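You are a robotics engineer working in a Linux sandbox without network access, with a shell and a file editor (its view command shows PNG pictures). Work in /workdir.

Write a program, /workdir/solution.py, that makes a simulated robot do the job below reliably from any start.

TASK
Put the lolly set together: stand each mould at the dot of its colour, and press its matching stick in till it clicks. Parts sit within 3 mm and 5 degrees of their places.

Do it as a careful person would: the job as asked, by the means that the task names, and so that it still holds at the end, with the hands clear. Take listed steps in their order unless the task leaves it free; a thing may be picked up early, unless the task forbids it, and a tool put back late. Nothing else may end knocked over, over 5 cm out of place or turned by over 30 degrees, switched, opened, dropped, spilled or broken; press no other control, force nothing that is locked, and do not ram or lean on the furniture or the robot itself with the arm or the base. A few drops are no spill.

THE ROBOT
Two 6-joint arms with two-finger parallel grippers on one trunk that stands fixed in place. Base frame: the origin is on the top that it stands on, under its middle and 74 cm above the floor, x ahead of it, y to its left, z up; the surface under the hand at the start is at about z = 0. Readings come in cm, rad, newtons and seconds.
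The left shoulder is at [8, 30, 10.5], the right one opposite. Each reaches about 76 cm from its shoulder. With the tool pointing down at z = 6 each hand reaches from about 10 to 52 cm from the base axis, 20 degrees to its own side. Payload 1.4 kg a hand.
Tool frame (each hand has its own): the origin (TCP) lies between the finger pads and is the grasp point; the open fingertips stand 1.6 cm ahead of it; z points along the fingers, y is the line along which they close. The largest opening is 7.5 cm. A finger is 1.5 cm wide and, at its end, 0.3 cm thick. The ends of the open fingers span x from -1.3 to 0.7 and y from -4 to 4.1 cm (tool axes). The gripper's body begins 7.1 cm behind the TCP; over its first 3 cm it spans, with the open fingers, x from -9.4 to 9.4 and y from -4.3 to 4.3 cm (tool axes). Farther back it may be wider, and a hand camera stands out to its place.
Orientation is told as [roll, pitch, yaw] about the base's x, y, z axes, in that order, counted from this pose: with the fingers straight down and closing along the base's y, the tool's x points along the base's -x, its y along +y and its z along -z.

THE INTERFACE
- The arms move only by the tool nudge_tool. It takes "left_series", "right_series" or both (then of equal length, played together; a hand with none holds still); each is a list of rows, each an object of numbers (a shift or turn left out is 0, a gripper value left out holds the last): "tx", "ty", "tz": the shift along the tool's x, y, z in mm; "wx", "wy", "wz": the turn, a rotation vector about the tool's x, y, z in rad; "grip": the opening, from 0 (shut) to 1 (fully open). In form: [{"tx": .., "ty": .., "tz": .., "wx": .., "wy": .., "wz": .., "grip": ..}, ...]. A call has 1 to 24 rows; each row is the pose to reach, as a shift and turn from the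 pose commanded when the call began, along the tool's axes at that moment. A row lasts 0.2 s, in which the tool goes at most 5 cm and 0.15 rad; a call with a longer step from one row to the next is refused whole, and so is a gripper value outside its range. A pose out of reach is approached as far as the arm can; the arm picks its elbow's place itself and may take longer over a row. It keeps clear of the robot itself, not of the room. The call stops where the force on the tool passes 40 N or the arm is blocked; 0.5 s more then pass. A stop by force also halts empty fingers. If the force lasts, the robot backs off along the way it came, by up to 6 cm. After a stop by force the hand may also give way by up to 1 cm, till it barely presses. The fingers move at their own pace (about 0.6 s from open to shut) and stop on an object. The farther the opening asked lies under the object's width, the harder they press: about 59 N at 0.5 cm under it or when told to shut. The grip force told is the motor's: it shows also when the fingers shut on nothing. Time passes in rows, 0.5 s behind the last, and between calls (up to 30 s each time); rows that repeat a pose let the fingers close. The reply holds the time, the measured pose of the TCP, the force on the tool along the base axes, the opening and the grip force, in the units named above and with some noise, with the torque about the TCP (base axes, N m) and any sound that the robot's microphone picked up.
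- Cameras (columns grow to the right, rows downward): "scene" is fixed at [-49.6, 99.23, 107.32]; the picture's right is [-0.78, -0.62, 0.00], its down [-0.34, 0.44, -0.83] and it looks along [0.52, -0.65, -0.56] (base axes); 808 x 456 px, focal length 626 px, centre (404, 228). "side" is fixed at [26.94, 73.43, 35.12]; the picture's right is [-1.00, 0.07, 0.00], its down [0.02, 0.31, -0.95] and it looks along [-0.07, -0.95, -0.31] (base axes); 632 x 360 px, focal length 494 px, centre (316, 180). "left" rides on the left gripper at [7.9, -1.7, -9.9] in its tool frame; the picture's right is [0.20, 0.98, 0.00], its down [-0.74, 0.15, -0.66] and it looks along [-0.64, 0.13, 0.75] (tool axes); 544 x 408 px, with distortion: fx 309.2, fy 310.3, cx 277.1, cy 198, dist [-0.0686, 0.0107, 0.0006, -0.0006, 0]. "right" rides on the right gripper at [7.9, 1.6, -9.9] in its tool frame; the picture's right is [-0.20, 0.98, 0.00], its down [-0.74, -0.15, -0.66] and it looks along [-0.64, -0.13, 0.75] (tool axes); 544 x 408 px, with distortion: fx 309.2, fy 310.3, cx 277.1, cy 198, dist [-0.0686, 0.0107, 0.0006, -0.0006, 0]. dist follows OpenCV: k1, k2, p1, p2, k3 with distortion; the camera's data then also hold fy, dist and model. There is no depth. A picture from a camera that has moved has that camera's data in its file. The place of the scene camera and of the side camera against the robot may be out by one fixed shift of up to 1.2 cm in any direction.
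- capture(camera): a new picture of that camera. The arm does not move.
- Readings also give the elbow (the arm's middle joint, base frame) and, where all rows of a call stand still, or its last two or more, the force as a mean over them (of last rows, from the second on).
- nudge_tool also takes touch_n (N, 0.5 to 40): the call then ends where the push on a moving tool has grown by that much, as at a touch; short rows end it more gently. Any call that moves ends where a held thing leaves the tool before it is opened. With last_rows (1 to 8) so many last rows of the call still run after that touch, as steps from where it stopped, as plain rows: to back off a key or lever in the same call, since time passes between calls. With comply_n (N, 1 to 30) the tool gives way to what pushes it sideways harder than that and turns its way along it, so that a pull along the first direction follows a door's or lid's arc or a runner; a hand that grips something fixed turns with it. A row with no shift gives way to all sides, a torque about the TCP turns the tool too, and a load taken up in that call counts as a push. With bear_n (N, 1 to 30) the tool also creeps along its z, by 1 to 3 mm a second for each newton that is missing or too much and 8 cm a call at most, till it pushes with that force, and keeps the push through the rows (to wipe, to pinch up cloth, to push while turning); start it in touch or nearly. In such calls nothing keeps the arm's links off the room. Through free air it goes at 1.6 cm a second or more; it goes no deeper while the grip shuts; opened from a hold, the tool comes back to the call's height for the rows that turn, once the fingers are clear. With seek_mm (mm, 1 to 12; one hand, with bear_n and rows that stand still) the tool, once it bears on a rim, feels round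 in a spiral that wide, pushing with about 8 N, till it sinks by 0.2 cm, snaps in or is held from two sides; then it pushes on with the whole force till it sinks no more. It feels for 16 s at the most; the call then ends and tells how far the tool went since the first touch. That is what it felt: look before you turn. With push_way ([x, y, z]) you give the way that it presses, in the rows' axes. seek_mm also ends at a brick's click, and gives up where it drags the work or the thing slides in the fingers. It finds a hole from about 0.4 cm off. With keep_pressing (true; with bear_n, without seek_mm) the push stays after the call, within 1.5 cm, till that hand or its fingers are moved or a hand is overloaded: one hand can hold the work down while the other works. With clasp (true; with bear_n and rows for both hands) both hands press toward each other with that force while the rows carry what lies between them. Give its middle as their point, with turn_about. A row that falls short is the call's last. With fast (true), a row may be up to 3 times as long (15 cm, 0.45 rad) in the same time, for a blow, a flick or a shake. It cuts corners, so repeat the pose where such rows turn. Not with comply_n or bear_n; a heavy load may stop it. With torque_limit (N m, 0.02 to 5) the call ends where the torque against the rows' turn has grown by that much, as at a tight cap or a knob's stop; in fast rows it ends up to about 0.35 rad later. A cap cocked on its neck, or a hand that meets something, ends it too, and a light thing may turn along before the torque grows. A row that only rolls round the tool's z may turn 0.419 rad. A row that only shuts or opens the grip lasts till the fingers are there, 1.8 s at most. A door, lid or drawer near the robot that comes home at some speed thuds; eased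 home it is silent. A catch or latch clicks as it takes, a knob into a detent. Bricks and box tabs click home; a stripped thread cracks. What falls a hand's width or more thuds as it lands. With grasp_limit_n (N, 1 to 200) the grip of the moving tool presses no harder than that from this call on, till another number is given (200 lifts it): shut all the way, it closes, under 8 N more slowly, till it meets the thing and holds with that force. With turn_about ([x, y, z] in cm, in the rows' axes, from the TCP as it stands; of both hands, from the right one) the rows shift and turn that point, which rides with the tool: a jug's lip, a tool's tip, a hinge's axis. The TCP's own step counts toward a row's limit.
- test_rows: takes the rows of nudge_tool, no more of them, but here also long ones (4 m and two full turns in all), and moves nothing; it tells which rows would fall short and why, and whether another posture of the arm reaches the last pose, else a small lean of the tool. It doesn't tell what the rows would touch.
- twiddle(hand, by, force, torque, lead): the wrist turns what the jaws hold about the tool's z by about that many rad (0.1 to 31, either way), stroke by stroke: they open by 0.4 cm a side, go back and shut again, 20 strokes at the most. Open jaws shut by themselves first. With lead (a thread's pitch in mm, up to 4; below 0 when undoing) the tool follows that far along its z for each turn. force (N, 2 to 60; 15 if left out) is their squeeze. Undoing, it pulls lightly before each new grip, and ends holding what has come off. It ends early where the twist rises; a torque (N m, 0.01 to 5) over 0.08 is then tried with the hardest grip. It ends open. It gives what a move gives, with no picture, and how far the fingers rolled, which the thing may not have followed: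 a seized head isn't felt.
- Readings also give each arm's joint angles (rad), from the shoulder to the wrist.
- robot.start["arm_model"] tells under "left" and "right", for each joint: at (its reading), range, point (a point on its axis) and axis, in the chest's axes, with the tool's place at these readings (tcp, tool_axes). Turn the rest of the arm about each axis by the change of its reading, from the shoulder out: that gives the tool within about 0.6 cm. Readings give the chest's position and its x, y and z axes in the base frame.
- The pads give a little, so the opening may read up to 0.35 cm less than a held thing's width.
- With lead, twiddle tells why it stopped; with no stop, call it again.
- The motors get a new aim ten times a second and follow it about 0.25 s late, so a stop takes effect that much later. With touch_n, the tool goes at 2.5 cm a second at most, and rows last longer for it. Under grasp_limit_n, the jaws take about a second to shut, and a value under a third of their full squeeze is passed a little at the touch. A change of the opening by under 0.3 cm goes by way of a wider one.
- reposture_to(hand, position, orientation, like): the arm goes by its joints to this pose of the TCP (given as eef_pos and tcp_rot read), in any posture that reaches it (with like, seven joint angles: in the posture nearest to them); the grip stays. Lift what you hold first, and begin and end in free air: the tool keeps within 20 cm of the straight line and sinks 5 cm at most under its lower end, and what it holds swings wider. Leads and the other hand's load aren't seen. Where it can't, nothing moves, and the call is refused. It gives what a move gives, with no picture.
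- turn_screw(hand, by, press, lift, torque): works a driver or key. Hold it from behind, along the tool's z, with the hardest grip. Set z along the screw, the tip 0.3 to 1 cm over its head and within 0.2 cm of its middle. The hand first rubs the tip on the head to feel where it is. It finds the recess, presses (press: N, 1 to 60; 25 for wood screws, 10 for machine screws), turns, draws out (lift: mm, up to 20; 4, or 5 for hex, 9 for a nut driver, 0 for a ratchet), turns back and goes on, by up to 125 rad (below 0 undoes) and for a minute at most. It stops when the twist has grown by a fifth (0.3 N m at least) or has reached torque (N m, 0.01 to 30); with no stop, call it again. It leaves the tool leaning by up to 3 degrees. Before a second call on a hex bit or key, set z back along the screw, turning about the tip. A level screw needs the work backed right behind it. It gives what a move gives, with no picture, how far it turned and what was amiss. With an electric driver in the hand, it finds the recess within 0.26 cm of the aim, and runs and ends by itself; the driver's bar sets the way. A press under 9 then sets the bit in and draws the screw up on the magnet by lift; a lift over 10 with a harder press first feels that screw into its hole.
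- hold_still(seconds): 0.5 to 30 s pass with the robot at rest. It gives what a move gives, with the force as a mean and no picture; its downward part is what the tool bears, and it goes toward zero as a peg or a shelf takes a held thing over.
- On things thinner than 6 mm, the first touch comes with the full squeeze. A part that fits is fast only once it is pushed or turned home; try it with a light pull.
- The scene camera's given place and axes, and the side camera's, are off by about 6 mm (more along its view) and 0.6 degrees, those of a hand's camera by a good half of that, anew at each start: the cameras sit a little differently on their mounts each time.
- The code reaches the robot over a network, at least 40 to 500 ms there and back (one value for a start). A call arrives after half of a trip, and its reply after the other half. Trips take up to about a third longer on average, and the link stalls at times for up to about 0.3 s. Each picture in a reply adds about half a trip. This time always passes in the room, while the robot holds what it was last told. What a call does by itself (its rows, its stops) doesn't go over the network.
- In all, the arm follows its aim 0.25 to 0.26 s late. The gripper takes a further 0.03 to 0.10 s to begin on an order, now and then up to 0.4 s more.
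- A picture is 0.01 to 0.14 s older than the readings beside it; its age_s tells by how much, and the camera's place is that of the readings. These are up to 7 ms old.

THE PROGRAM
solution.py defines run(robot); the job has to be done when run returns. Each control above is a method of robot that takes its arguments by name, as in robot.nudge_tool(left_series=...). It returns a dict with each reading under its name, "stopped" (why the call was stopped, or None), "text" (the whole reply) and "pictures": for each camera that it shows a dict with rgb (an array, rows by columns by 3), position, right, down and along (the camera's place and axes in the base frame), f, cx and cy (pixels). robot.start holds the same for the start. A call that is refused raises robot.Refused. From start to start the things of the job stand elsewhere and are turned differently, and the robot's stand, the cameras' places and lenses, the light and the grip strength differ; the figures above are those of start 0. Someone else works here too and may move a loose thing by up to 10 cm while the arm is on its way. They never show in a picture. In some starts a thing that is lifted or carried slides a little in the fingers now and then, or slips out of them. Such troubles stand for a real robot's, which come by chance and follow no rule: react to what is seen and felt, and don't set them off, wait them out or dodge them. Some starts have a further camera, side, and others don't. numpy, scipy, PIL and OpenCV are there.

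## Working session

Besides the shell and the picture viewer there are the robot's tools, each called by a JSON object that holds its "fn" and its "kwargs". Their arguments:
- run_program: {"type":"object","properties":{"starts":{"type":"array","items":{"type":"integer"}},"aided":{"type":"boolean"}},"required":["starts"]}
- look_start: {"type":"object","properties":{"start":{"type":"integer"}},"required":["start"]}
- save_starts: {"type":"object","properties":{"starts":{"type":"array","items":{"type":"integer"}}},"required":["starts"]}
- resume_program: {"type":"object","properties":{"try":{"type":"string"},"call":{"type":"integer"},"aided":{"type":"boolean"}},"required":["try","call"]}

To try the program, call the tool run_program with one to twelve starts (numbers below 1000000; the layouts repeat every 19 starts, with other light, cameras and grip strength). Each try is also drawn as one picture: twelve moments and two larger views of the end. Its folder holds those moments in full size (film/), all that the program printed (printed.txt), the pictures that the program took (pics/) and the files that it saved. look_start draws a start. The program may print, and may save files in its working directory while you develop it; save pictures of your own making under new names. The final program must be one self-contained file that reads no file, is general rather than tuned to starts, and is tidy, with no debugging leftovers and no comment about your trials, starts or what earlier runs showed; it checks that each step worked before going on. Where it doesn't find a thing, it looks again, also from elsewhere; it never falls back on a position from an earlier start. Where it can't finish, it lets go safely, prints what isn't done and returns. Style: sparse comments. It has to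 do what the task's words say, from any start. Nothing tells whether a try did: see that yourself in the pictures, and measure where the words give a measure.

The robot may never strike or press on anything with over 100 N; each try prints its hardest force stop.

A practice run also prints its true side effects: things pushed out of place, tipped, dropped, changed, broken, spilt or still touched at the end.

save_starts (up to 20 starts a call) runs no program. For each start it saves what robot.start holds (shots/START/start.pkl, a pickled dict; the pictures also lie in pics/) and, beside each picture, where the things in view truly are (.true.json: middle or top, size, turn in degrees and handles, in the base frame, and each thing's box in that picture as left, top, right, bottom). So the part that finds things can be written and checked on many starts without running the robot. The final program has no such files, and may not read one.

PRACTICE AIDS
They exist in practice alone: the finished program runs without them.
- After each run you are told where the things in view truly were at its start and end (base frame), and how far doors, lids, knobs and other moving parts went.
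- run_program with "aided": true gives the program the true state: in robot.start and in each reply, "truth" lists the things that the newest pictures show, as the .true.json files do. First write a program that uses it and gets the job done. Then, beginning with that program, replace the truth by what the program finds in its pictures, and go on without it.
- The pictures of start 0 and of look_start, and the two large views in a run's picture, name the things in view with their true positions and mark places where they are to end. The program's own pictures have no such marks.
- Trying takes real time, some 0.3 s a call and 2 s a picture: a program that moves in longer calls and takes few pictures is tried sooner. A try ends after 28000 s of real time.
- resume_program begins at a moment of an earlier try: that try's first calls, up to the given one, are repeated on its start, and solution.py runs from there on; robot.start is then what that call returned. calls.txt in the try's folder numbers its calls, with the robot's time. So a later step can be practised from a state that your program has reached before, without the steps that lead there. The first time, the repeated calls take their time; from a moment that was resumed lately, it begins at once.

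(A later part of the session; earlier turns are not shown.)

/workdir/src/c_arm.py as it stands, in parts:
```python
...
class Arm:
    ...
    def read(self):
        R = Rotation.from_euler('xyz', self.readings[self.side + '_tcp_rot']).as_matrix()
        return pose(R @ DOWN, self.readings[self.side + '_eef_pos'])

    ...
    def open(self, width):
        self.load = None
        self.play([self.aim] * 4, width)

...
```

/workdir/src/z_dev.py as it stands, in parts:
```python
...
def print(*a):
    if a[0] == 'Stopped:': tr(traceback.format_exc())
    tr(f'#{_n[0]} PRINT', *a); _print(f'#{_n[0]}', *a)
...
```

```bash
cd /workdir/src; sed -n '421,$p' d_job.py
```

```text
    def fetch(self, kind, colour):
        """Gets a part into the right hand, held from the top."""
        for _ in range(9):
            holder = next((arm for arm in self.arms if arm.load), None)
            if holder is self.right and from_top(inv(holder.load[2])):
                return
            if holder is self.left and leaves_top_free(kind, inv(holder.load[2])):
                self.hand_over()
            elif holder:
                self.lay_down(holder)
            else:
                if (kind, colour) not in self.parts:
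                    self.search(kind, colour)
                arm = self.grasp(kind, colour)
                if not self.entered(arm):
                    self.lift(arm)
        raise Setback(f'the {colour} {kind} cannot be fetched')

    # ---- fitting

    def offset(self):
        """The pose of the right hand's load in its seat's frame."""
        _, colour, held = self.right.load
        return inv(self.either_way(self.right, self.seat(colour), inv(held))) @ self.right.pose @ held

    def entered(self, arm, within=3.0):
        """Whether the arm holds a stick that is in its mould, within so much of its seat."""
        if arm is not self.right or not arm.load or arm.load[0] != 'stick':
            return False
        off = self.offset()
        return norm(off[:2, 3]) < 2 and -1 < off[2, 3] < within and tilt(off[:3, 2]) < 25

    def over_seat(self, height):
        """The right tool's pose that holds its load so high over the seat."""
        kind, colour, held = self.right.load
        seat = self.either_way(self.right, self.seat(colour), inv(held))
        mouth = PLATE_Z - SEAT_Z if kind == 'mould' else 0
        pivot = apply(seat, [0, 0, max(mouth, height - LENGTH[kind])])
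        return self.right.leaning(seat @ shift(z=height) @ inv(held), pivot)

    def measure(self, needed=True):
        view, before = self.right.look(), self.seat(self.right.load[1])
        if not self.see_stand(self.right, view) and needed:
            raise Setback('the stand is not seen')
        if apart(before, self.seat(self.right.load[1]))[0] > 2:
            raise Setback('the stand has moved')
        self.see_load(self.right, view, self.stand[2, 3] + PLATE_Z + 0.2)
        return self.offset()

    def step_to(self, height, firm=1.0):
        self.right.nudge(self.over_seat(height), firm)
        return self.measure()

    def line_up(self, high, low, point, within, firm=1.0):
        """Creeps down between two heights till a point of the load is over its place."""
        for height in np.linspace(high, low, 6):
            off = self.step_to(height, firm)
            if (abs(apply(off, [0, 0, point])[:2]) < within).all() and abs(heading(off[:3, 0])) < 1.5:
                break

    def approach(self, height):
        self.see_load(self.right, self.view_slot(self.right.load[1]))
        self.travel(self.right, self.over_seat(height))
        self.measure(needed=False)

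    def stand_mould(self):
        self.approach(8.5)
        for _ in range(3):
            self.step_to(7.2)
            self.line_up(6.5, 6.0, -8.8, [0.13, 0.08])
            if self.step_to(4.2)[2, 3] > 5.0:
                continue
            for height in (2.5, 1.2, 0.4, -0.4):
                off = self.step_to(height)
            if off[2, 3] < 0.4:
                return self.let_go(self.right, 4.2)
        raise Setback('the mould does not go in')

    def press_stick(self):
        arm = self.right
        arm.clicked = False
        if not self.entered(arm):
            self.approach(7.7)
            self.line_up(6.9, 6.3, -5.75, [0.4, 0.3])
            for height in (4.5, 3.2, 2.0):
                self.step_to(height, 2)
            self.line_up(1.4, 0.9, -0.7, [0.12, 0.08], 2)
        for depth in (0.3, -0.3, -0.8, -1.3, -1.8, -2.3):
            if not arm.clicked:
                self.step_to(depth, 2.5)
        arm.move(arm.pose)
        self.let_go(arm, 3.0)
        return arm.clicked

    def in_seat(self, view, kind, colour, within):
        seat = self.seat(colour)
        floor = seat[2, 3] - (0.65 if kind == 'stick' else SEAT_Z - PLATE_Z - 0.3)
        T, share = fit_part(view, kind, colour, seat, [0.04, 0.1, 0.5, 2, 2, 3], view.hidden, floor)
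        distance, angle = apart(seat, T)
        return share > 0.45 and distance < within and angle < 5

    def fit(self, kind, colour):
        """Brings a part to its seat, going on from wherever a setback has left it."""
        key, presses, clicked = (kind, colour), 0, False
        for attempt in range(8):
            try:
                if attempt % 3 == 2:
                    self.empty_hands()
                self.fetch(kind, colour)
                if kind == 'mould':
                    self.stand_mould()
                else:
                    clicked, presses = self.press_stick() or clicked, presses + 1
                home = self.in_seat(self.view_slot(colour), kind, colour, 0.6 if clicked else 0.35)
                if home and (kind == 'mould' or clicked or presses > 2):
                    del self.parts[key]
                    self.fitted.add(key)
                    return
                raise Setback(f'the {colour} {kind} is not home')
            except (Setback, self.robot.Refused, LinAlgError) as setback:
                print('Trying again:', setback)
                self.regroup(key)
        self.empty_hands()

    def regroup(self, key):
        """Brings both hands up into free air after a setback."""
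        self.setbacks += 1
        for arm in self.arms[::-1]:
            with suppress(Setback, self.robot.Refused):
                if self.entered(arm, 1.1):  # lifting it would draw the mould up too
                    self.let_go(arm, 3.0)
                elif not arm.load:
                    arm.move(arm.leaning(arm.pose @ shift(z=-4)), step=1.5)
                for _ in range(3):
                    if arm.pose[2, 3] < (18 if arm.load else 14):
                        arm.move(arm.leaning(shift(z=3.5) @ arm.pose), step=1.5)
                if not arm.load:
                    arm.open(7.5)
            if arm.dropped_at is not None:
                self.last_seen[key], arm.dropped_at = arm.dropped_at, None

    def empty_hands(self):
        for arm in self.arms:
            if arm.load:
                with suppress(Setback, self.robot.Refused):
                    self.lay_down(arm)

    def run(self):
        self.survey()
        order = sorted(COLOURS, key=lambda colour: -self.seat(colour)[1, 3])
        for _, kind, colour in product(range(2), SHAPES, order):
            ready = kind == 'mould' or ('mould', colour) in self.fitted
            if ready and (kind, colour) not in self.fitted and not any(arm.load for arm in self.arms):
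                self.fit(kind, colour)


def run(robot):
    job = Job(robot)
    try:
        job.run()
    except Exception as error:
        print('Stopped:', error)
        job.empty_hands()
    for arm in job.arms:
        with suppress(Setback, robot.Refused):
            job.park(arm)
    undone = [f'{colour} {kind}' for kind, colour in product(SHAPES, COLOURS) if (kind, colour) not in job.fitted]
    print('Not in place: ' + ', '.join(undone) if undone else 'The lolly set is together.')
```

```bash
cd /workdir; ls runs | tail -30; for r in runs/015*; do echo "== $r"; cat $r/printed.txt | cut -c1-150 | head -40; done | head -220
```

```text
013_start15
013_start16
013_start17
013_start18
013_start20
013_start21
013_start22
013_start23
013_start24
014_start25
014_start26
014_start27
014_start28
014_start29
014_start30
014_start31
014_start33
014_start34
015_start35
015_start36
015_start37
015_start38
015_start39
015_start40
015_start41
015_start42
015_start43
015_start44
015_start45
015_start46
== runs/015_start35
#27 INJECT ('mould', 'red') left [37.  8. 12.]
#28 Trying again: a part has slipped out of the left hand
#54 INJECT ('mould', 'red') left [32.  4. 14.]
#55 Trying again: a part has slipped out of the left hand
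#467 The lolly set is together.
#467 calls 467 cpu 51
== runs/015_start36
#396 The lolly set is together.
#396 calls 396 cpu 36
== runs/015_start37
#19 Trying again: the red mould has moved
#90 INJECT ('mould', 'yellow') left [32. 24.  3.]
#91 Trying again: the left arm was stopped: injected
#126 INJECT ('mould', 'yellow') right [ 38. -17.  12.]
#127 Trying again: a part has slipped out of the right hand
#308 INJECT ('stick', 'red') right [ 29. -18.  22.]
#309 Trying again: a part has slipped out of the right hand
#554 The lolly set is together.
#554 calls 554 cpu 64
== runs/015_start38
#141 INJECT ('mould', 'green') left [31. 11.  4.]
#142 Trying again: the left arm was stopped: injected
#225 INJECT ('mould', 'blue') right [ 35. -26.  16.]
#226 Trying again: a part has slipped out of the right hand
#509 The lolly set is together.
#509 calls 509 cpu 54
== runs/015_start39
#29 INJECT ('mould', 'red') left [42. 12.  8.]
#30 Trying again: a part has slipped out of the left hand
#354 INJECT ('stick', 'green') right [ 30. -30.  20.]
#355 Trying again: a part has slipped out of the right hand
#509 The lolly set is together.
#509 calls 509 cpu 56
== runs/015_start40
#43 INJECT ('mould', 'red') right [25. -1. 17.]
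#44 Trying again: a part has slipped out of the right hand
#72 INJECT ('mould', 'red') left [16.  2.  8.]
#73 Trying again: a part has slipped out of the left hand
#386 INJECT ('stick', 'red') right [ 34. -45.  13.]
#387 Trying again: the right arm was stopped: injected
#542 The lolly set is together.
#542 calls 542 cpu 65
== runs/015_start41
#56 INJECT ('mould', 'red') right [40. -7. 11.]
#57 Trying again: the right arm was stopped: injected
#100 INJECT ('mould', 'yellow') left [30. 23.  7.]
#101 Trying again: a part has slipped out of the left hand
#174 Trying again: the green mould is not where it was
#336 INJECT ('stick', 'red') right [ 39. -27.  21.]
#337 Trying again: a part has slipped out of the right hand
#392 Trying again: the red stick is not seen in the hand
#417 Trying again: the red stick is not seen in the hand
#424 Trying again: the red stick is not seen in the hand
#429 Trying again: the red stick is not seen in the hand
#453 Trying again: the red stick is not seen for the handover
#459 Trying again: the red stick is not seen for the handover
#465 Trying again: the red stick is not seen for the handover
#606 Trying again: the red stick is not seen in the hand
#615 Trying again: the red stick is not seen for the handover
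#644 Trying again: the red stick is not seen for the handover
#651 Trying again: the red stick is not seen for the handover
#657 Trying again: the red stick is not seen for the handover
#682 Trying again: the red stick is not seen in the hand
#691 Trying again: the red stick is not seen for the handover
#700 Trying again: the red stick is not seen for the handover
#710 Not in place: red stick
#710 calls 710 cpu 74
== runs/015_start42
#62 INJECT ('mould', 'red') right [32. -6. 12.]
#63 Trying again: a part has slipped out of the right hand
#94 INJECT ('mould', 'red') right [32. -6. 16.]
#95 Trying again: a part has slipped out of the right hand
#155 Trying again: the yellow mould has moved
#322 Trying again: the mould does not go in
#348 Trying again: the mould does not go in
#414 Trying again: the mould does not go in
#442 Trying again: the mould does not go in
#472 Trying again: the mould does not go in
#548 Trying again: the mould does not go in
#562 Trying again: the green mould is not where it was
#924 INJECT ('stick', 'blue') right [ 37. -20.  15.]
#925 Trying again: the right arm was stopped: injected
#969 Trying again: the blue stick is not home
#1024 Trying again: the blue stick is not home
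#1056 Trying again: the blue stick is not home
#1079 Trying again: the blue stick is not seen in the hand
#1113 The lolly set is together.
#1113 calls 1113 cpu 113
== runs/015_start43
#45 INJECT ('mould', 'red') right [ 29. -12.  22.]
#46 Trying again: a part has slipped out of the right hand
#77 INJECT ('mould', 'red') right [ 37. -11.  16.]
#78 Trying again: a part has slipped out of the right hand
#323 INJECT ('stick', 'red') right [ 34. -24.  21.]
#324 Trying again: a part has slipped out of the right hand
#509 Trying again: the red stick is not found
#700 Trying again: the red stick is not found
#743 Trying again: the right hand did not arrive
#872 Trying again: the right hand did not arrive
#877 Trying again: the right hand did not arrive
#881 Trying again: the right hand did not arrive
#885 Trying again: the right hand did not arrive
#889 Trying again: the right hand did not arrive
#893 Trying again: the right hand did not arrive
#896 Trying again: the right hand did not arrive
#1048 Trying again: the right arm was stopped: stopped in row 17 (right hand): the arm was blocked (arm near the robot's body); the commanded pose is 
#1052 Trying again: the right hand did not arrive
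#1056 Trying again: the right hand did not arrive
#1058 Trying again: the right hand did not arrive
#1062 Trying again: the right hand did not arrive
#1064 Trying again: the right hand did not arrive
#1066 Trying again: the right hand did not arrive
#1068 Trying again: the right hand did not arrive
#1071 Not in place: red stick
#1071 calls 1071 cpu 186
== runs/015_start44
#91 INJECT ('mould', 'yellow') left [27. 12. 11.]
#92 Trying again: a part has slipped out of the left hand
#185 INJECT ('mould', 'green') right [27. -6. 19.]
#186 Trying again: a part has slipped out of the right hand
#216 Trying again: a part has slipped out of the left hand
#348 Trying again: the mould does not go in
#373 Trying again: the mould does not go in
#437 Trying again: the mould does not go in
#472 Trying again: the mould does not go in
#501 Trying again: the mould does not go in
#518 Trying again: the blue mould has moved
#573 Trying again: the mould does not go in
#601 Trying again: the mould does not go in
#627 INJECT ('stick', 'red') right [ 38. -25.  20.]
#628 Trying again: a part has slipped out of the right hand
#868 Trying again: the stand is not seen
#883 Trying again: the blue mould is not where it was
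#922 Trying again: the blue mould is not where it was
#1043 The lolly set is together.
#1043 calls 1043 cpu 116
== runs/015_start45
#165 INJECT ('mould', 'green') right [ 30. -14.  22.]
#166 Trying again: a part has slipped out of the right hand
#195 INJECT ('mould', 'green') right [19. -0.  2.]
#196 Trying again: the right arm was stopped: injected
#212 Trying again: the green mould is not where it was
#407 Trying again: the right hand missed the red stick
#446 Trying again: the right hand missed the red stick
#485 Trying again: the right hand missed the red stick
#524 Trying again: the right hand missed the red stick
#562 Trying again: the right hand missed the red stick
#600 Trying again: the right hand missed the red stick
#638 Trying again: the right hand missed the red stick
#676 Trying again: the right hand missed the red stick
#688 Trying again: the right hand did not arrive
#692 Trying again: the right hand did not arrive
#696 Trying again: the right hand did not arrive
#702 Trying again: the right hand did not arrive
#708 Trying again: the right hand did not arrive
#712 Trying again: the right hand did not arrive
#720 Trying again: the right hand did not arrive
#748 Trying again: the right hand missed the yellow stick
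#774 Trying again: the right hand missed the green stick
#807 Trying again: the right hand missed the green stick
#839 Trying again: the right hand missed the green stick
#875 Trying again: the right hand missed the green stick
#934 INJECT ('stick', 'green') right [ 36. -15.  12.]
#935 Trying again: the right arm was stopped: injected
#975 Trying again: the green stick is not home
#1012 Trying again: the green stick is not home
#1075 Trying again: the right hand missed the blue stick
#1114 Trying again: the right hand missed the blue stick
#1150 Trying again: the right hand missed the blue stick
#1187 Trying again: the right hand missed the blue stick
#1224 Trying again: the right hand missed the blue stick
#1261 Trying again: the right hand missed the blue stick
#1298 Trying again: the right hand missed the blue stick
#1335 Trying again: the right hand missed the blue stick
#1372 Trying again: the right hand did not arrive
#1373 Trying again: the right hand did not arrive
#1383 Trying again: the red stick is not where it was
== runs/015_start46
#19 Trying again: the red mould has moved
#59 INJECT ('mould', 'red') right [25. -9. 23.]
#60 Trying again: a part has slipped out of the right hand
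#88 INJECT ('mould', 'red') left [21. -4.  6.]
#89 Trying again: a part has slipped out of the left hand
#544 The lolly set is together.
#544 calls 544 cpu 62
```

```bash
cd /workdir; ls runs/015_start45 runs/015_start45/film | head -30; awk -v a=385 -v b=450 '{n=$1; sub("#","",n); n+=0} n>=a && n<=b' runs/015_start45/trace.txt | cut -c1-220
```

```text
runs/015_start45:
ov
pics
printed.txt
solution.py
trace.txt
  #385 r n=5 at [ 33.71 -49.1   16.06] off [ 0.99  0.64 -2.03] [0.88 1.46 1.1 ] F [ 2.3 -1.1  2.3] w 3.77 
  #386 find red stick 0.95 mid [ 32.92 -50.66   9.18] zaxis [-0.01  0.09  1.  ] xhead 15.7 ([33.2, -48.9, 7.0], -74.0)
  #386 find yellow stick 0.61 mid [ 45.58 -47.18   8.5 ] zaxis [-0.01  0.08  1.  ] xhead 15.7 ([45.1, -45.4, 7.0], -74.0)
  #386 find yellow stick 0.58 mid [ 45.77 -47.15   8.41] zaxis [0.01 0.08 1.  ] xhead 15.9 ([45.1, -45.4, 7.0], -74.0)
  #386 find blue stick 0.67 mid [ 39.04 -48.97   8.89] zaxis [-0.02  0.09  1.  ] xhead 15.8 ([39.1, -47.1, 7.0], -74.0)
  #386 find blue stick 0.69 mid [ 39.07 -48.97   8.87] zaxis [-0.01  0.09  1.  ] xhead 15.9 ([39.1, -47.1, 7.0], -74.0)
  #386 PLAN right at [0.  0.  2.9] z [ 0.26  0.   -0.97] y [0. 1. 0.] open 3.8
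  #387 r n=4 at [ 33.62 -49.24  15.76] off [ 0.91  0.6  -2.48] [0.78 2.17 1.1 ] F [ 0.3  0.4 -1.2] w 3.77 
  #388 find red stick 0.95 mid [ 32.92 -50.58   9.15] zaxis [-0.01  0.09  1.  ] xhead 15.7 ([33.2, -48.9, 7.0], -74.0)
  #388 find yellow stick 0.62 mid [ 45.63 -47.1    8.44] zaxis [-0.01  0.07  1.  ] xhead 16.1 ([45.1, -45.4, 7.0], -74.0)
  #388 find yellow stick 0.57 mid [ 45.81 -47.06   8.36] zaxis [0.01 0.07 1.  ] xhead 15.9 ([45.1, -45.4, 7.0], -74.0)
  #388 find blue stick 0.68 mid [ 39.08 -48.88   8.84] zaxis [-0.01  0.09  1.  ] xhead 15.8 ([39.1, -47.1, 7.0], -74.0)
  #388 find blue stick 0.68 mid [ 39.11 -48.88   8.82] zaxis [-0.01  0.09  1.  ] xhead 15.8 ([39.1, -47.1, 7.0], -74.0)
  #388 PLAN right at [0.  0.  2.9] z [ 0.26  0.   -0.97] y [0. 1. 0.] open 3.8
  #389 r n=4 at [ 33.73 -49.27  15.77] off [ 1.    0.52 -2.44] [0.7  2.41 1.25] F [ 0.1  1.2 -1. ] w 3.77 
  #390 find red stick 0.94 mid [ 32.92 -50.59   9.11] zaxis [-0.01  0.09  1.  ] xhead 15.9 ([33.2, -48.9, 7.0], -74.0)
  #390 find yellow stick 0.59 mid [ 45.75 -47.05   8.35] zaxis [-0.01  0.07  1.  ] xhead 16.3 ([45.1, -45.4, 7.0], -74.0)
  #390 find yellow stick 0.57 mid [ 45.8  -47.04   8.32] zaxis [0.01 0.07 1.  ] xhead 16.0 ([45.1, -45.4, 7.0], -74.0)
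  #390 find blue stick 0.68 mid [ 39.09 -48.88   8.79] zaxis [-0.01  0.09  1.  ] xhead 15.5 ([39.1, -47.1, 7.0], -74.0)
  #390 find blue stick 0.69 mid [ 39.11 -48.88   8.78] zaxis [-0.01  0.09  1.  ] xhead 15.6 ([39.1, -47.1, 7.0], -74.0)
  #391 r n=4 at [ 33.61 -49.44  12.53] off [ 0.8   0.65 -2.16] [0.54 2.03 0.8 ] F [ 1.3 -1.6  1.6] w 3.77 
  #392 r n=3 at [ 33.18 -50.13  13.42] off [ 0.87  0.46 -2.17] [0.35 2.08 1.12] F [ 0.9  0.7 -0.3] w 3.77 
  #393 r n=2 at [ 33.14 -50.09  13.41] off [ 0.83  0.47 -2.18] [0.32 2.12 1.21] F [-0.2 -0.8 -0.8] w 3.77 
  #394 r n=2 at [ 33.13 -50.11  13.4 ] off [ 0.82  0.45 -2.19] [0.29 2.12 1.29] F [ 1.4 -0.3  0.3] w 3.77 
  #395 find red stick 0.81 mid [ 32.89 -50.45   9.08] zaxis [-0.01  0.1   1.  ] xhead 15.9 ([33.2, -48.9, 7.0], -74.0)
  #395 find blue stick 0.53 mid [ 39.01 -48.8    8.86] zaxis [-0.02  0.1   1.  ] xhead 16.1 ([39.1, -47.1, 7.0], -74.0)
  #395 find blue stick 0.51 mid [ 39.1  -48.77   8.81] zaxis [-0.01  0.09  1.  ] xhead 16.0 ([39.1, -47.1, 7.0], -74.0)
  #396 r n=4 at [ 33.58 -49.77   9.65] off [ 0.7   0.48 -1.52] [0.09 0.84 1.03] F [-0.1  0.1  0.9] w 3.77 
  #397 r n=3 at [ 33.03 -50.23   9.71] off [ 0.65  0.5  -2.36] [0.49 2.   1.26] F [ 1.2 -0.1 -0.3] w 3.77 
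  #398 r n=2 at [ 33.2  -50.32  10.03] off [ 0.82  0.42 -2.04] [0.35 2.06 1.19] F [ 1.4 -0.7  0. ] w 3.77 
  #399 r n=2 at [ 33.1  -50.24   9.94] off [ 0.72  0.43 -2.13] [0.31 2.09 1.16] F [ 2.1 -1.4  0.4] w 3.77 
  #400 find red stick 0.57 mid [ 32.97 -50.13   9.03] zaxis [-0.01  0.09  1.  ] xhead 15.9 ([33.2, -48.9, 7.0], -74.0)
  #400 find green stick 0.95 mid [ 26.84 -51.81   9.28] zaxis [-0.01  0.09  1.  ] xhead 15.5 ([27.2, -50.6, 7.0], -74.0)
  #400 find blue stick 0.19 mid [ 39.19 -48.46   8.82] zaxis [-0.01  0.08  1.  ] xhead 13.8 ([39.1, -47.1, 7.0], -74.0)
  #400 find blue stick: none
  #401 r n=2 at [ 33.53 -49.68   9.71] off [ 0.59  0.27 -1.42] [-0.34  0.86  1.06] F [ 0.4 -1.2  1.1] w 3.77 
  #402 r n=3 at [ 33.02 -49.68   9.76] off [ 0.58  0.54 -2.27] [0.27 2.2  1.55] F [ 0.  -0.1 -0.8] w 3.77 
  #403 r n=2 at [ 33.2  -49.91   9.92] off [ 0.76  0.54 -2.11] [0.52 2.22 1.32] F [ 1.5 -1.4  1.6] w 3.77 
  #404 r n=2 at [ 33.2  -49.92   9.93] off [ 0.76  0.53 -2.1 ] [0.8  2.11 1.21] F [ 1.7 -1.3  0.3] w 3.77 
  #405 find red stick 0.62 mid [ 32.91 -50.12   9.04] zaxis [-0.02  0.09  1.  ] xhead 16.3 ([33.1, -48.8, 7.0], -73.0)
  #405 find green stick 0.96 mid [ 26.79 -51.83   9.29] zaxis [-0.01  0.09  1.  ] xhead 15.4 ([27.2, -50.6, 7.0], -74.0)
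  #405 find blue stick 0.20 mid [ 38.75 -47.22   8.94] zaxis [ 0.05 -0.27  0.96] xhead 10.8 ([39.1, -47.1, 7.0], -74.0)
  #405 find blue stick: none
  #406 r n=5 at [ 33.19 -49.94   9.93] off [ 0.75  0.51 -2.1 ] [0.8  2.11 1.1 ] F [ 1.5 -1.3  0.2] w 2.89 
  #407 r n=4 at [ 33.18 -49.93   9.93] off [ 0.74  0.52 -2.1 ] [0.8  2.11 1.1 ] F [ 1.7 -0.4  0.4] w 3.77 
#407 PRINT Trying again: the right hand missed the red stick
#407 t=567.4 == regroup []
  #408 r n=3 at [ 32.76 -49.4   11.62] off [ 0.6   0.49 -2.18] [0.58 1.67 0.55] F [-0.9 -1.  -0.5] w 3.77 
  #409 r n=3 at [ 33.34 -48.9   13.25] off [ 0.58  0.5  -1.87] [0.27 0.8  0.83] F [-1.9  1.5 -1.2] w 3.77 
  #410 r n=3 at [ 33.98 -48.37  14.85] off [ 0.64  0.53 -1.9 ] [0.24 1.04 1.12] F [-1.7  1.6 -0.9] w 3.77 
  #411 r n=4 at [ 34.06 -48.37  14.92] off [ 0.72  0.53 -1.83] [0.08 0.99 1.19] F [-2.7  1.1 -1.3] w 7.47 
  #412 l n=4 at [23.87 31.7  21.63] off [ 0.1  -0.13 -0.27] [-0.24  0.54 -0.18] F [ 0.7  0.7 -1.5] w 7.48 
  #413 l n=4 at [23.88 31.7  21.63] off [ 0.11 -0.13 -0.27] [-0.28  0.43 -0.18] F [ 0.7  0.8 -1.2] w 7.48 
#413 t=575.6 == search ['stick', 'red']
  #414 r n=11 at [ 33.79 -49.5   16.13] off [ 0.9   0.58 -1.87] [0.41 1.18 1.58] F [-2.6  2.4 -1.3] w 7.47 
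  #415 stand NOT SEEN [0.0]
  #415 find red mould: none
#415 t=578.5 == study ['right', 'stick', 'red']
  #416 r n=11 at [ 33.08 -49.53  15.85] off [ 1.17  0.47 -2.15] [0.76 1.46 1.69] F [ 0.8 -1.6  1.3] w 7.47 
  #417 stand NOT SEEN [0.0]
  #417 find red mould: none
  #418 r n=19 at [ 33.03 -48.98  15.82] off [ 0.8   0.31 -2.18] [0.41 1.92 0.34] F [ 0.  -0.5  0.4] w 7.47 
  #419 stand NOT SEEN [0.0]
  #419 find red mould: none
  #420 r n=11 at [ 33.15 -49.04  16.2 ] off [ 0.87  0.75 -1.8 ] [0.55 1.08 1.79] F [-1.1 -0.1 -0.9] w 7.47 
  #421 stand NOT SEEN [0.0]
  #421 find red mould: none
  #421 find red stick 0.92 mid [ 32.92 -50.11   8.64] zaxis [-0.02  0.04  1.  ] xhead 15.6 ([33.1, -48.8, 7.0], -74.0)
#421 t=589.6 == grasp ['stick', 'red']
  #421 PLAN right at [0.  0.  2.9] z [ 0.26  0.   -0.97] y [0. 1. 0.] open 3.8
  #422 r n=11 at [ 33.63 -49.36  15.64] off [ 0.83  0.4  -2.1 ] [0.56 2.46 0.69] F [ 2.9 -0.8  0.3] w 3.77 
  #423 find red stick 0.96 mid [ 32.84 -50.6    9.06] zaxis [-0.01  0.1   1.  ] xhead 15.8 ([33.1, -48.8, 7.0], -74.0)
  #423 find yellow stick 0.55 mid [ 45.7  -47.06   8.27] zaxis [-0.    0.07  1.  ] xhead 16.5 ([45.1, -45.4, 7.0], -74.0)
  #423 find yellow stick 0.53 mid [ 45.71 -47.05   8.27] zaxis [0.01 0.07 1.  ] xhead 16.2 ([45.1, -45.4, 7.0], -74.0)
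  #423 find blue stick 0.64 mid [ 39.01 -48.92   8.78] zaxis [-0.01  0.09  1.  ] xhead 16.4 ([39.1, -47.1, 7.0], -74.0)
  #423 find blue stick 0.63 mid [ 39.02 -48.92   8.78] zaxis [-0.01  0.09  1.  ] xhead 16.4 ([39.1, -47.1, 7.0], -74.0)
  #423 PLAN right at [0.  0.  2.9] z [ 0.26  0.   -0.97] y [0. 1. 0.] open 3.8
  #424 r n=4 at [ 33.62 -49.28  15.93] off [ 0.97  0.48 -2.19] [0.86 1.54 0.93] F [ 0.8 -2.2 -0.1] w 3.77 
  #425 find red stick 0.95 mid [ 32.96 -50.49   9.1 ] zaxis [-0.01  0.09  1.  ] xhead 16.0 ([33.1, -48.8, 7.0], -74.0)
  #425 find yellow stick 0.62 mid [ 45.76 -46.97   8.38] zaxis [-0.01  0.07  1.  ] xhead 16.5 ([45.1, -45.4, 7.0], -74.0)
  #425 find yellow stick 0.58 mid [ 45.86 -46.95   8.33] zaxis [0.01 0.08 1.  ] xhead 16.5 ([45.1, -45.4, 7.0], -74.0)
  #425 find blue stick 0.71 mid [ 39.23 -48.79   8.75] zaxis [-0.01  0.09  1.  ] xhead 15.6 ([39.1, -47.1, 7.0], -74.0)
  #425 PLAN right at [0.  0.  2.9] z [ 0.26  0.   -0.97] y [0. 1. 0.] open 3.8
  #426 r n=4 at [ 33.57 -49.01  15.64] off [ 0.81  0.65 -2.52] [0.97 2.35 1.11] F [ 0.4  0.5 -0.4] w 3.77 
  #427 find red stick 0.93 mid [ 32.89 -50.54   9.16] zaxis [-0.01  0.09  1.  ] xhead 15.9 ([33.1, -48.8, 7.0], -74.0)
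  #427 find yellow stick 0.63 mid [ 45.62 -47.08   8.49] zaxis [-0.    0.08  1.  ] xhead 15.8 ([45.1, -45.4, 7.0], -74.0)
  #427 find yellow stick 0.60 mid [ 45.63 -47.07   8.49] zaxis [0.01 0.08 1.  ] xhead 15.5 ([45.1, -45.4, 7.0], -74.0)
  #427 find blue stick 0.71 mid [ 39.13 -48.86   8.83] zaxis [-0.01  0.09  1.  ] xhead 15.8 ([39.1, -47.1, 7.0], -74.0)
  #427 PLAN right at [0.  0.  2.9] z [ 0.26  0.   -0.97] y [0. 1. 0.] open 3.8
  #428 r n=4 at [ 33.48 -48.99  15.58] off [ 0.79  0.74 -2.64] [0.89 2.79 1.27] F [ 0.2  0.6 -0.7] w 3.77 
  #429 find red stick 0.97 mid [ 32.91 -50.55   9.14] zaxis [-0.01  0.09  1.  ] xhead 15.8 ([33.1, -48.8, 7.0], -74.0)
  #429 find yellow stick 0.59 mid [ 45.53 -47.11   8.55] zaxis [-0.01  0.08  1.  ] xhead 16.2 ([45.1, -45.4, 7.0], -74.0)
  #429 find yellow stick 0.58 mid [ 45.59 -47.1    8.5 ] zaxis [0.01 0.08 1.  ] xhead 16.0 ([45.1, -45.4, 7.0], -74.0)
  #429 find blue stick 0.72 mid [ 39.06 -48.9    8.89] zaxis [-0.01  0.09  1.  ] xhead 15.9 ([39.1, -47.1, 7.0], -74.0)
  #430 r n=4 at [ 33.59 -49.47  12.64] off [ 0.78  0.6  -2.08] [0.38 1.84 1.04] F [ 0.3  1.  -0.3] w 3.77 
  #431 r n=3 at [ 33.14 -50.04  13.41] off [ 0.83  0.53 -2.21] [0.6  2.06 0.88] F [ 1.  -1.6  0.3] w 3.77 
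  #432 r n=2 at [ 33.14 -50.04  13.4 ] off [ 0.83  0.53 -2.22] [0.82 2.06 0.71] F [ 2.  -0.3  0.1] w 3.77 
  #433 r n=2 at [ 33.17 -50.05  13.53] off [ 0.86  0.52 -2.09] [0.67 1.59 0.79] F [ 1.1 -0.9  1.6] w 3.77 
  #434 find red stick 0.82 mid [ 32.86 -50.42   9.1 ] zaxis [-0.01  0.1   1.  ] xhead 15.9 ([33.1, -48.8, 7.0], -74.0)
  #434 find blue stick 0.51 mid [ 38.98 -48.79   8.88] zaxis [-0.02  0.09  1.  ] xhead 16.0 ([39.1, -47.1, 7.0], -74.0)
  #434 find blue stick 0.50 mid [ 39.16 -48.75   8.79] zaxis [-0.01  0.09  1.  ] xhead 15.6 ([39.1, -47.1, 7.0], -74.0)
  #435 r n=4 at [ 33.59 -49.74   9.59] off [ 0.75  0.47 -1.6 ] [0.16 0.94 0.91] F [-1.3  1.6  0.5] w 3.77 
  #436 r n=3 at [ 33.02 -50.19   9.76] off [ 0.68  0.5  -2.33] [0.62 2.08 0.94] F [ 1.3 -1.5 -1.3] w 3.77 
  #437 r n=2 at [ 33.05 -50.28  10.04] off [ 0.71  0.43 -2.05] [0.69 2.08 0.85] F [ 1.1 -1.6  0.6] w 3.77 
  #438 r n=2 at [ 33.02 -50.23  10.09] off [ 0.68  0.42 -2.  ] [0.61 1.98 0.99] F [ 2.8 -2.1  1.3] w 3.77 
  #439 find red stick 0.60 mid [ 32.88 -50.07   9.07] zaxis [-0.02  0.08  1.  ] xhead 15.9 ([33.1, -48.8, 7.0], -74.0)
  #439 find green stick 0.97 mid [ 26.79 -51.79   9.34] zaxis [-0.01  0.09  1.  ] xhead 15.7 ([27.2, -50.6, 7.0], -74.0)
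  #439 find blue stick 0.20 mid [ 39.03 -48.49   8.91] zaxis [-0.03  0.1   0.99] xhead 14.4 ([39.1, -47.1, 7.0], -74.0)
  #439 find blue stick: none
  #440 r n=2 at [ 33.46 -49.47   9.53] off [ 0.61  0.43 -1.64] [-0.24  1.19  0.79] F [-1.   0.3 -0.1] w 3.77 
  #441 r n=3 at [ 32.96 -49.76   9.6 ] off [ 0.61  0.56 -2.47] [0.56 2.39 1.04] F [ 0.4  0.3 -1.1] w 3.77 
  #442 r n=2 at [ 33.12 -49.94  10.1 ] off [ 0.77  0.46 -1.97] [0.6  1.67 1.11] F [ 1.5 -0.7 -0.1] w 3.77 
  #443 r n=2 at [ 33.14 -49.87  10.05] off [ 0.79  0.48 -2.02] [0.51 1.65 1.37] F [ 1.7 -1.8  0.5] w 3.77 
  #444 find red stick 0.59 mid [ 32.94 -50.04   9.05] zaxis [-0.01  0.09  1.  ] xhead 16.9 ([33.1, -48.8, 7.0], -73.0)
  #444 find green stick 0.96 mid [ 26.87 -51.79   9.31] zaxis [-0.01  0.1   1.  ] xhead 15.5 ([27.2, -50.6, 7.0], -74.0)
  #444 find blue stick 0.17 mid [ 39.06 -48.43   8.9 ] zaxis [-0.03  0.09  1.  ] xhead 14.1 ([39.1, -47.1, 7.0], -74.0)
  #444 find blue stick: none
  #445 r n=5 at [ 33.19 -49.89  10.05] off [ 0.84  0.46 -2.02] [0.46 1.63 1.06] F [ 0.8 -1.2  0.8] w 2.86 
  #446 r n=4 at [ 33.14 -49.91  10.04] off [ 0.79  0.44 -2.03] [0.52 1.65 0.97] F [ 0.  -0.4  0.1] w 3.78 
#446 PRINT Trying again: the right hand missed the red stick
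#446 t=626.8 == regroup []
  #447 r n=3 at [ 32.8  -49.33  11.82] off [ 0.72  0.54 -2.08] [0.74 1.49 0.65] F [-0.4 -0.1 -0.3] w 3.78 
  #448 r n=3 at [ 33.55 -48.84  13.45] off [ 0.75  0.49 -1.87] [0.3  1.06 0.98] F [-1.3  1.5 -1.5] w 3.78 
  #449 r n=3 at [ 34.23 -48.32  15.05] off [ 0.68  0.52 -1.9 ] [0.23 1.04 0.96] F [-2.2  0.7 -2. ] w 3.78 
  #450 r n=4 at [ 34.25 -48.31  15.06] off [ 0.7   0.53 -1.89] [0.11 1.06 0.98] F [-2.3  1.1 -1.2] w 7.45 ls: cannot access 'runs/015_start45/film': No such file or directory
```

```bash
cd /workdir; cat > dev/sag.py <<'E'
import re,glob,sys,numpy as np
for d in sorted(glob.glob('runs/01[0-9]_*')):
    try: L=open(d+'/trace.txt').read().split('\n')
    except: print(d,'no trace'); continue
    o={'l':[],'r':[]}
    for l in L:
        m=re.match(r'\s+#(\d+) ([lr]) n=\d+ at \[(.*?)\] off \[(.*?)\] \[(.*?)\]',l)
        if m: o[m[2]].append([int(m[1])]+[float(x) for x in (m[3]+' '+m[4]+' '+m[5]).split()])
    s=d[5:]
    for k in 'lr':
        a=np.array(o[k])
        if len(a)==0: continue
        s+=f' | {k} z med {np.median(a[:,6]):5.2f} p5 {np.percentile(a[:,6],5):5.2f} lat p95 {np.percentile(np.hypot(a[:,4],a[:,5]),95):.2f} ang p95 {np.percentile(np.linalg.norm(a[:,7:],axis=1),95):.1f}'
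    print(s)
E
python dev/sag.py; ls runs | grep -c . ; ls -d runs/*32*; grep -E '^\s+#[0-9]+ r n' runs/015_start45/trace.txt | awk 'NR%12==1' | cut -c1-130 | head -50
```

```text
010_start0 | l z med  0.10 p5 -0.70 lat p95 0.58 ang p95 1.1 | r z med  0.20 p5 -0.34 lat p95 0.29 ang p95 0.8
010_start3 | l z med  0.27 p5 -0.55 lat p95 0.84 ang p95 1.7 | r z med  0.07 p5 -0.43 lat p95 0.34 ang p95 0.9
010_start5 | l z med  0.01 p5 -0.62 lat p95 0.44 ang p95 0.9 | r z med -0.08 p5 -0.56 lat p95 0.33 ang p95 1.8
010_start6 | l z med -0.04 p5 -0.70 lat p95 0.42 ang p95 1.1 | r z med  0.04 p5 -0.36 lat p95 0.24 ang p95 0.8
010_start7 | l z med  0.05 p5 -0.64 lat p95 0.36 ang p95 1.1 | r z med -0.08 p5 -0.45 lat p95 0.38 ang p95 1.0
010_start8 | l z med -0.03 p5 -0.74 lat p95 0.34 ang p95 1.0 | r z med  0.08 p5 -0.31 lat p95 0.91 ang p95 3.5
011_start0 | l z med  0.08 p5 -0.57 lat p95 0.53 ang p95 1.1 | r z med  0.14 p5 -0.28 lat p95 0.63 ang p95 3.0
011_start10 | l z med  0.00 p5 -0.62 lat p95 0.32 ang p95 1.0 | r z med  0.07 p5 -0.37 lat p95 0.47 ang p95 3.1
011_start11 | l z med -0.03 p5 -0.68 lat p95 0.32 ang p95 1.1 | r z med  0.12 p5 -0.32 lat p95 0.35 ang p95 2.0
011_start12 | l z med -0.05 p5 -0.71 lat p95 0.63 ang p95 1.3 | r z med  0.01 p5 -0.35 lat p95 0.29 ang p95 0.9
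011_start3 | l z med  0.13 p5 -0.54 lat p95 0.67 ang p95 1.2 | r z med  0.03 p5 -0.41 lat p95 0.88 ang p95 3.0
011_start6 | l z med -0.01 p5 -0.70 lat p95 0.38 ang p95 1.1 | r z med  0.05 p5 -0.45 lat p95 0.27 ang p95 1.0
011_start7 | l z med  0.04 p5 -0.60 lat p95 0.35 ang p95 1.0 | r z med -0.04 p5 -0.52 lat p95 0.47 ang p95 2.4
011_start9 | l z med -0.09 p5 -0.74 lat p95 0.29 ang p95 1.1 | r z med  0.08 p5 -0.42 lat p95 0.28 ang p95 1.5
012_start12 | l z med -0.07 p5 -0.69 lat p95 0.35 ang p95 1.1 | r z med  0.06 p5 -0.42 lat p95 0.89 ang p95 3.5
012_start13 | l z med -0.11 p5 -1.68 lat p95 3.62 ang p95 1.2 | r z med  0.09 p5 -0.39 lat p95 0.62 ang p95 3.9
012_start6 | l z med -0.14 p5 -1.92 lat p95 3.47 ang p95 1.7 | r z med  0.05 p5 -0.41 lat p95 1.03 ang p95 5.6
013_start14 | l z med -0.11 p5 -0.61 lat p95 0.35 ang p95 1.3 | r z med  0.00 p5 -0.48 lat p95 0.56 ang p95 3.5
013_start15 | l z med -0.14 p5 -0.77 lat p95 0.39 ang p95 1.1 | r z med  0.04 p5 -0.50 lat p95 0.38 ang p95 1.5
013_start16 | l z med -0.06 p5 -0.72 lat p95 0.41 ang p95 1.2 | r z med  0.00 p5 -0.45 lat p95 0.37 ang p95 1.4
013_start17 | l z med -0.05 p5 -0.62 lat p95 0.35 ang p95 1.1 | r z med  0.06 p5 -0.35 lat p95 0.34 ang p95 1.8
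013_start18 | l z med -0.10 p5 -0.68 lat p95 0.40 ang p95 1.0 | r z med  0.00 p5 -0.41 lat p95 0.51 ang p95 2.3
013_start20 | l z med -0.07 p5 -0.66 lat p95 0.35 ang p95 1.1 | r z med  0.06 p5 -0.47 lat p95 0.38 ang p95 2.1
013_start21 | l z med -0.09 p5 -0.57 lat p95 0.29 ang p95 1.0 | r z med  0.08 p5 -0.46 lat p95 0.71 ang p95 2.7
013_start22 | l z med  0.00 p5 -0.66 lat p95 0.55 ang p95 1.2 | r z med -0.02 p5 -0.52 lat p95 0.34 ang p95 1.1
013_start23 | l z med -0.12 p5 -0.64 lat p95 0.32 ang p95 1.0 | r z med  0.00 p5 -0.45 lat p95 0.33 ang p95 1.7
013_start24 | l z med -0.08 p5 -0.71 lat p95 0.35 ang p95 1.2 | r z med  0.03 p5 -0.50 lat p95 0.35 ang p95 1.4
014_start25 | l z med -0.24 p5 -0.75 lat p95 0.50 ang p95 1.4 | r z med -0.05 p5 -1.18 lat p95 1.19 ang p95 3.1
014_start26 | l z med -0.10 p5 -0.71 lat p95 0.35 ang p95 1.2 | r z med -0.16 p5 -0.60 lat p95 0.55 ang p95 1.7
014_start27 | l z med -0.08 p5 -0.64 lat p95 0.28 ang p95 1.2 | r z med  0.29 p5 -0.19 lat p95 0.57 ang p95 2.6
014_start28 | l z med -0.12 p5 -0.62 lat p95 0.32 ang p95 1.0 | r z med  0.11 p5 -0.48 lat p95 0.61 ang p95 1.9
014_start29 | l z med -0.10 p5 -0.70 lat p95 0.47 ang p95 1.2 | r z med -0.07 p5 -0.41 lat p95 0.45 ang p95 1.3
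014_start30 | l z med -0.11 p5 -0.72 lat p95 0.30 ang p95 1.1 | r z med  0.06 p5 -0.33 lat p95 0.79 ang p95 3.0
014_start31 | l z med  0.01 p5 -0.64 lat p95 0.34 ang p95 1.0 | r z med  0.11 p5 -0.45 lat p95 0.53 ang p95 3.2
014_start33 | l z med -0.08 p5 -0.63 lat p95 0.31 ang p95 1.2 | r z med  0.13 p5 -0.36 lat p95 0.91 ang p95 4.0
014_start34 | l z med -0.04 p5 -2.04 lat p95 3.32 ang p95 1.2 | r z med  0.04 p5 -0.36 lat p95 0.37 ang p95 1.3
015_start35 | l z med  0.08 p5 -0.62 lat p95 0.39 ang p95 1.4 | r z med  0.03 p5 -0.43 lat p95 0.44 ang p95 2.1
015_start36 | l z med  0.03 p5 -0.58 lat p95 0.34 ang p95 1.0 | r z med  0.00 p5 -0.40 lat p95 0.35 ang p95 1.7
015_start37 | l z med  0.09 p5 -0.57 lat p95 0.41 ang p95 1.3 | r z med  0.05 p5 -0.36 lat p95 0.61 ang p95 3.3
015_start38 | l z med  0.12 p5 -0.50 lat p95 0.43 ang p95 1.3 | r z med  0.05 p5 -0.33 lat p95 0.42 ang p95 1.7
015_start39 | l z med  0.28 p5 -0.25 lat p95 0.43 ang p95 1.9 | r z med  0.18 p5 -0.45 lat p95 0.93 ang p95 3.0
015_start40 | l z med  0.07 p5 -0.55 lat p95 0.37 ang p95 1.3 | r z med  0.07 p5 -0.49 lat p95 0.47 ang p95 2.1
015_start41 | l z med  0.22 p5 -0.39 lat p95 0.43 ang p95 1.1 | r z med  0.02 p5 -0.48 lat p95 0.52 ang p95 1.4
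015_start42 | l z med -0.02 p5 -0.61 lat p95 0.81 ang p95 1.6 | r z med -0.19 p5 -0.84 lat p95 0.92 ang p95 4.7
015_start43 | l z med -0.12 p5 -1.30 lat p95 2.26 ang p95 1.3 | r z med  0.22 p5 -0.40 lat p95 1.11 ang p95 8.4
015_start44 | l z med  0.01 p5 -0.56 lat p95 0.76 ang p95 1.6 | r z med  0.20 p5 -0.33 lat p95 0.43 ang p95 1.6
015_start45 | l z med -0.09 p5 -1.96 lat p95 3.42 ang p95 1.8 | r z med -1.88 p5 -2.41 lat p95 1.16 ang p95 2.7
015_start46 | l z med  0.12 p5 -0.57 lat p95 0.34 ang p95 1.4 | r z med  0.03 p5 -0.44 lat p95 0.48 ang p95 1.7
57
  #2 r n=3 at [ 20.22 -52.24  17.66] off [ 0.12 -0.07 -0.34] [0.6  0.15 0.05] F [-0.2  0.3 -0.8] w 7.51 
  #42 r n=2 at [22.66  0.81 18.45] off [0.19 0.17 0.25] [ 0.01 -0.86  0.03] F [0.7 0.5 1.1] w 4.8 
  #67 r n=2 at [36.43 -4.5   9.53] off [ 0.02 -0.08  0.23] [-0.24 -0.15 -0.04] F [ 2.  -0.4  2.4] w 2.48 
  #98 r n=2 at [22.83  0.91 18.47] off [ 0.08 -0.01 -0.01] [ 0.   -0.62  0.17] F [-0.3 -0.4  0.4] w 4.81 
  #122 r n=3 at [36.22 -9.96 11.16] off [ 0.09 -0.02 -0.13] [-0.65  0.24  0.3 ] F [1.9 1.5 0.8] w 2.5 
  #155 r n=5 at [22.67  0.9  18.65] off [-0.03 -0.13  0.12] [-0.07 -0.43 -0.01] F [ 0.6 -0.5  0.6] w 4.77 
  #179 r n=11 at [ 21.4  -15.96   8.61] off [-0.02 -0.07  0.04] [-0.34  0.24  0.85] F [0.4 1.5 1.5] w 7.49 
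  #195 r n=2 at [19.25 -0.12  2.24] off [ 0.75 -0.49  0.93] [-0.36 -2.05 -1.05] F [-0.5 -1.8  5.9] w 4.23 
  #213 r n=3 at [ 23.21 -33.33  18.5 ] off [ 0.54  0.29 -1.88] [0.54 2.45 0.87] F [-1.  -0.6 -0.9] w 7.49 
  #252 r n=5 at [22.22  0.97 17.66] off [-0.01  0.07 -1.05] [0.33 0.99 1.08] F [-0.2 -0.3  0.9] w 4.8 
  #273 r n=2 at [ 35.56 -15.27  14.81] off [ 0.22  0.65 -2.  ] [-0.05  1.88  1.11] F [2.3 1.2 0.7] w 2.49 
  #308 r n=15 at [ 22.91 -33.68  16.46] off [ 0.91  0.32 -1.54] [0.03 1.23 0.84] F [ 0.9 -0.4  1.3] w 4.18 
  #325 r n=2 at [22.74  0.85 18.19] off [ 0.03  0.37 -1.46] [-0.01  1.33  1.01] F [0.  0.9 1.2] w 4.78 
  #351 r n=4 at [ 35.44 -20.75  14.78] off [ 0.26  0.66 -1.93] [0.25 1.36 0.93] F [-1.7 -1.2 -1.5] w 2.46 
  #375 r n=2 at [ 35.18 -20.74   9.4 ] off [ 0.56  0.49 -1.39] [0.27 0.74 1.07] F [ 2.9 -0.9  3.4] w 2.46 
  #394 r n=2 at [ 33.13 -50.11  13.4 ] off [ 0.82  0.45 -2.19] [0.29 2.12 1.29] F [ 1.4 -0.3  0.3] w 3.77 
  #409 r n=3 at [ 33.34 -48.9   13.25] off [ 0.58  0.5  -1.87] [0.27 0.8  0.83] F [-1.9  1.5 -1.2] w 3.77 
  #431 r n=3 at [ 33.14 -50.04  13.41] off [ 0.83  0.53 -2.21] [0.6  2.06 0.88] F [ 1.  -1.6  0.3] w 3.77 
  #446 r n=4 at [ 33.14 -49.91  10.04] off [ 0.79  0.44 -2.03] [0.52 1.65 0.97] F [ 0.  -0.4  0.1] w 3.78 
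  #467 r n=4 at [ 33.53 -49.08  15.78] off [ 0.86  0.62 -2.43] [0.73 2.22 1.42] F [ 0.6  0.4 -0.3] w 3.78 
  #482 r n=2 at [ 33.19 -49.9    9.92] off [ 0.8   0.52 -2.11] [0.26 1.87 1.04] F [ 0.9 -1.4 -0.1] w 3.78 
  #502 r n=4 at [ 33.67 -49.32  16.11] off [ 1.04  0.44 -2.03] [0.68 1.54 1.03] F [ 2.5 -1.8  0.5] w 3.78 
  #519 r n=3 at [ 33.2  -49.62   9.68] off [ 0.85  0.65 -2.34] [0.43 2.15 1.22] F [0.  0.4 0.1] w 3.78 
  #536 r n=11 at [ 33.16 -49.11  16.16] off [ 0.88  0.72 -1.84] [0.35 1.19 1.71] F [-1.4  0.9 -1.8] w 7.47 
  #554 r n=2 at [ 33.16 -50.22  10.  ] off [ 0.84  0.46 -2.05] [0.67 1.99 1.16] F [ 1.5 -0.8  0.8] w 3.73 
  #570 r n=11 at [ 33.02 -49.49  15.8 ] off [ 1.14  0.6  -2.2 ] [0.79 1.58 1.62] F [ 0.9 -0.3  0.8] w 7.44 
  #590 r n=3 at [ 33.17 -50.1    9.98] off [ 0.85  0.56 -2.1 ] [0.44 1.71 1.41] F [ 1.3  0.  -0.5] w 3.78 
  #604 r n=4 at [ 34.25 -48.2   14.96] off [ 0.78  0.61 -1.8 ] [0.09 0.89 1.25] F [-1.9  0.9 -0.7] w 7.49 
  #625 r n=2 at [ 33.14 -49.95  13.4 ] off [ 0.94  0.58 -2.23] [0.77 2.28 1.01] F [ 1.7 -1.2  0.6] w 3.82 
  #640 r n=3 at [ 33.59 -48.72  13.54] off [ 0.8   0.63 -1.86] [-0.05  1.07  1.23] F [-1.8  1.7 -0.9] w 3.76 
  #661 r n=3 at [ 33.1  -49.95  13.5 ] off [ 0.9   0.55 -2.12] [0.43 1.98 0.96] F [ 3.3 -1.1  0.3] w 3.78 
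  #676 r n=4 at [ 33.11 -49.89  10.04] off [ 0.85  0.55 -1.98] [0.24 1.83 1.22] F [ 2.4 -0.7  0.8] w 3.79 
  #693 r n=2 at [ 46.24 -44.19  17.38] off [ 0.76  0.68 -1.81] [0.23 0.77 0.75] F [-3.   1.  -1.9] w 3.8 
  #710 r n=4 at [ 46.21 -44.16  17.53] off [ 0.78  0.61 -1.64] [0.12 0.61 0.81] F [ 0.5 -0.4  0.9] w 7.46 
  #730 r n=4 at [ 46.43 -44.76  15.5 ] off [ 0.96  0.88 -2.7 ] [0.43 2.32 1.33] F [ 3.6 -1.5  0.2] w 3.77 
  #745 r n=2 at [ 46.07 -45.35   9.52] off [ 0.85  0.94 -2.5 ] [0.46 1.94 1.63] F [ 2.9 -0.7 -0.5] w 3.77 
  #761 r n=2 at [ 27.09 -52.08  13.5 ] off [ 0.94  0.48 -2.01] [0.77 2.07 1.32] F [ 1.2 -1.3  0.3] w 3.79 
  #776 r n=3 at [ 27.37 -50.68  13.87] off [ 0.71  0.5  -1.69] [0.18 1.03 1.23] F [-2.1  1.2 -2.9] w 3.76 
  #795 r n=2 at [ 27.17 -52.02  13.67] off [ 1.    0.33 -1.85] [0.23 1.68 1.2 ] F [ 0.3 -0.6  0.1] w 3.79 
  #810 r n=4 at [ 27.49 -50.68  14.05] off [ 0.8   0.44 -1.62] [0.08 1.12 1.21] F [-1.8  0.8 -0.8] w 7.49 
  #830 r n=3 at [ 26.88 -52.01  10.14] off [ 0.76  0.58 -1.91] [0.47 1.78 1.29] F [ 0.1  0.3 -0.8] w 3.79 
  #846 r n=11 at [ 27.07 -51.53  16.17] off [ 1.12  0.44 -1.83] [0.33 1.13 1.48] F [ 0.6 -1.   0.2] w 7.46 
  #866 r n=3 at [ 26.82 -52.06  10.1 ] off [ 0.7   0.52 -1.97] [0.65 2.05 1.06] F [-0.6  0.9 -0.9] w 3.77 
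  #881 r n=11 at [ 27.93 -51.5   16.28] off [ 1.03  0.66 -1.72] [0.25 0.79 1.54] F [-0.1  1.7 -1.2] w 7.46 
  #902 r n=4 at [ 27.49 -51.7    9.87] off [ 0.8   0.3  -1.27] [0.07 1.09 1.05] F [-0.4 -0.8  1.7] w 3.79 
  #919 r n=5 at [ 36.28 -14.78  18.4 ] off [ 0.1   0.45 -1.73] [0.55 1.72 1.29] F [-2.  -1.8 -2.3] w 1.1 
  #942 r n=4 at [ 36.19 -14.92  18.02] off [ 0.21  0.4  -1.84] [0.38 2.44 0.27] F [ 0.  -0.6 -0.9] w 3.74 
  #958 r n=5 at [ 35.83 -15.34  12.59] off [ 0.13  0.49 -1.38] [0.63 1.93 0.05] F [1.8 1.2 0.9] w 1.11 
  #977 r n=4 at [ 34.97 -14.27  19.27] off [ 0.32  0.41 -1.47] [0.05 2.12 0.21] F [ 1.2  0.3 -0.4] w 7.45 
  #993 r n=2 at [ 35.9  -15.47  12.48] off [ 0.13  0.43 -1.48] [ 0.29  1.78 -0.13] F [ 1.1 -0.4  0.3] w 3.77 ls: cannot access 'runs/*32*': No such file or directory
```

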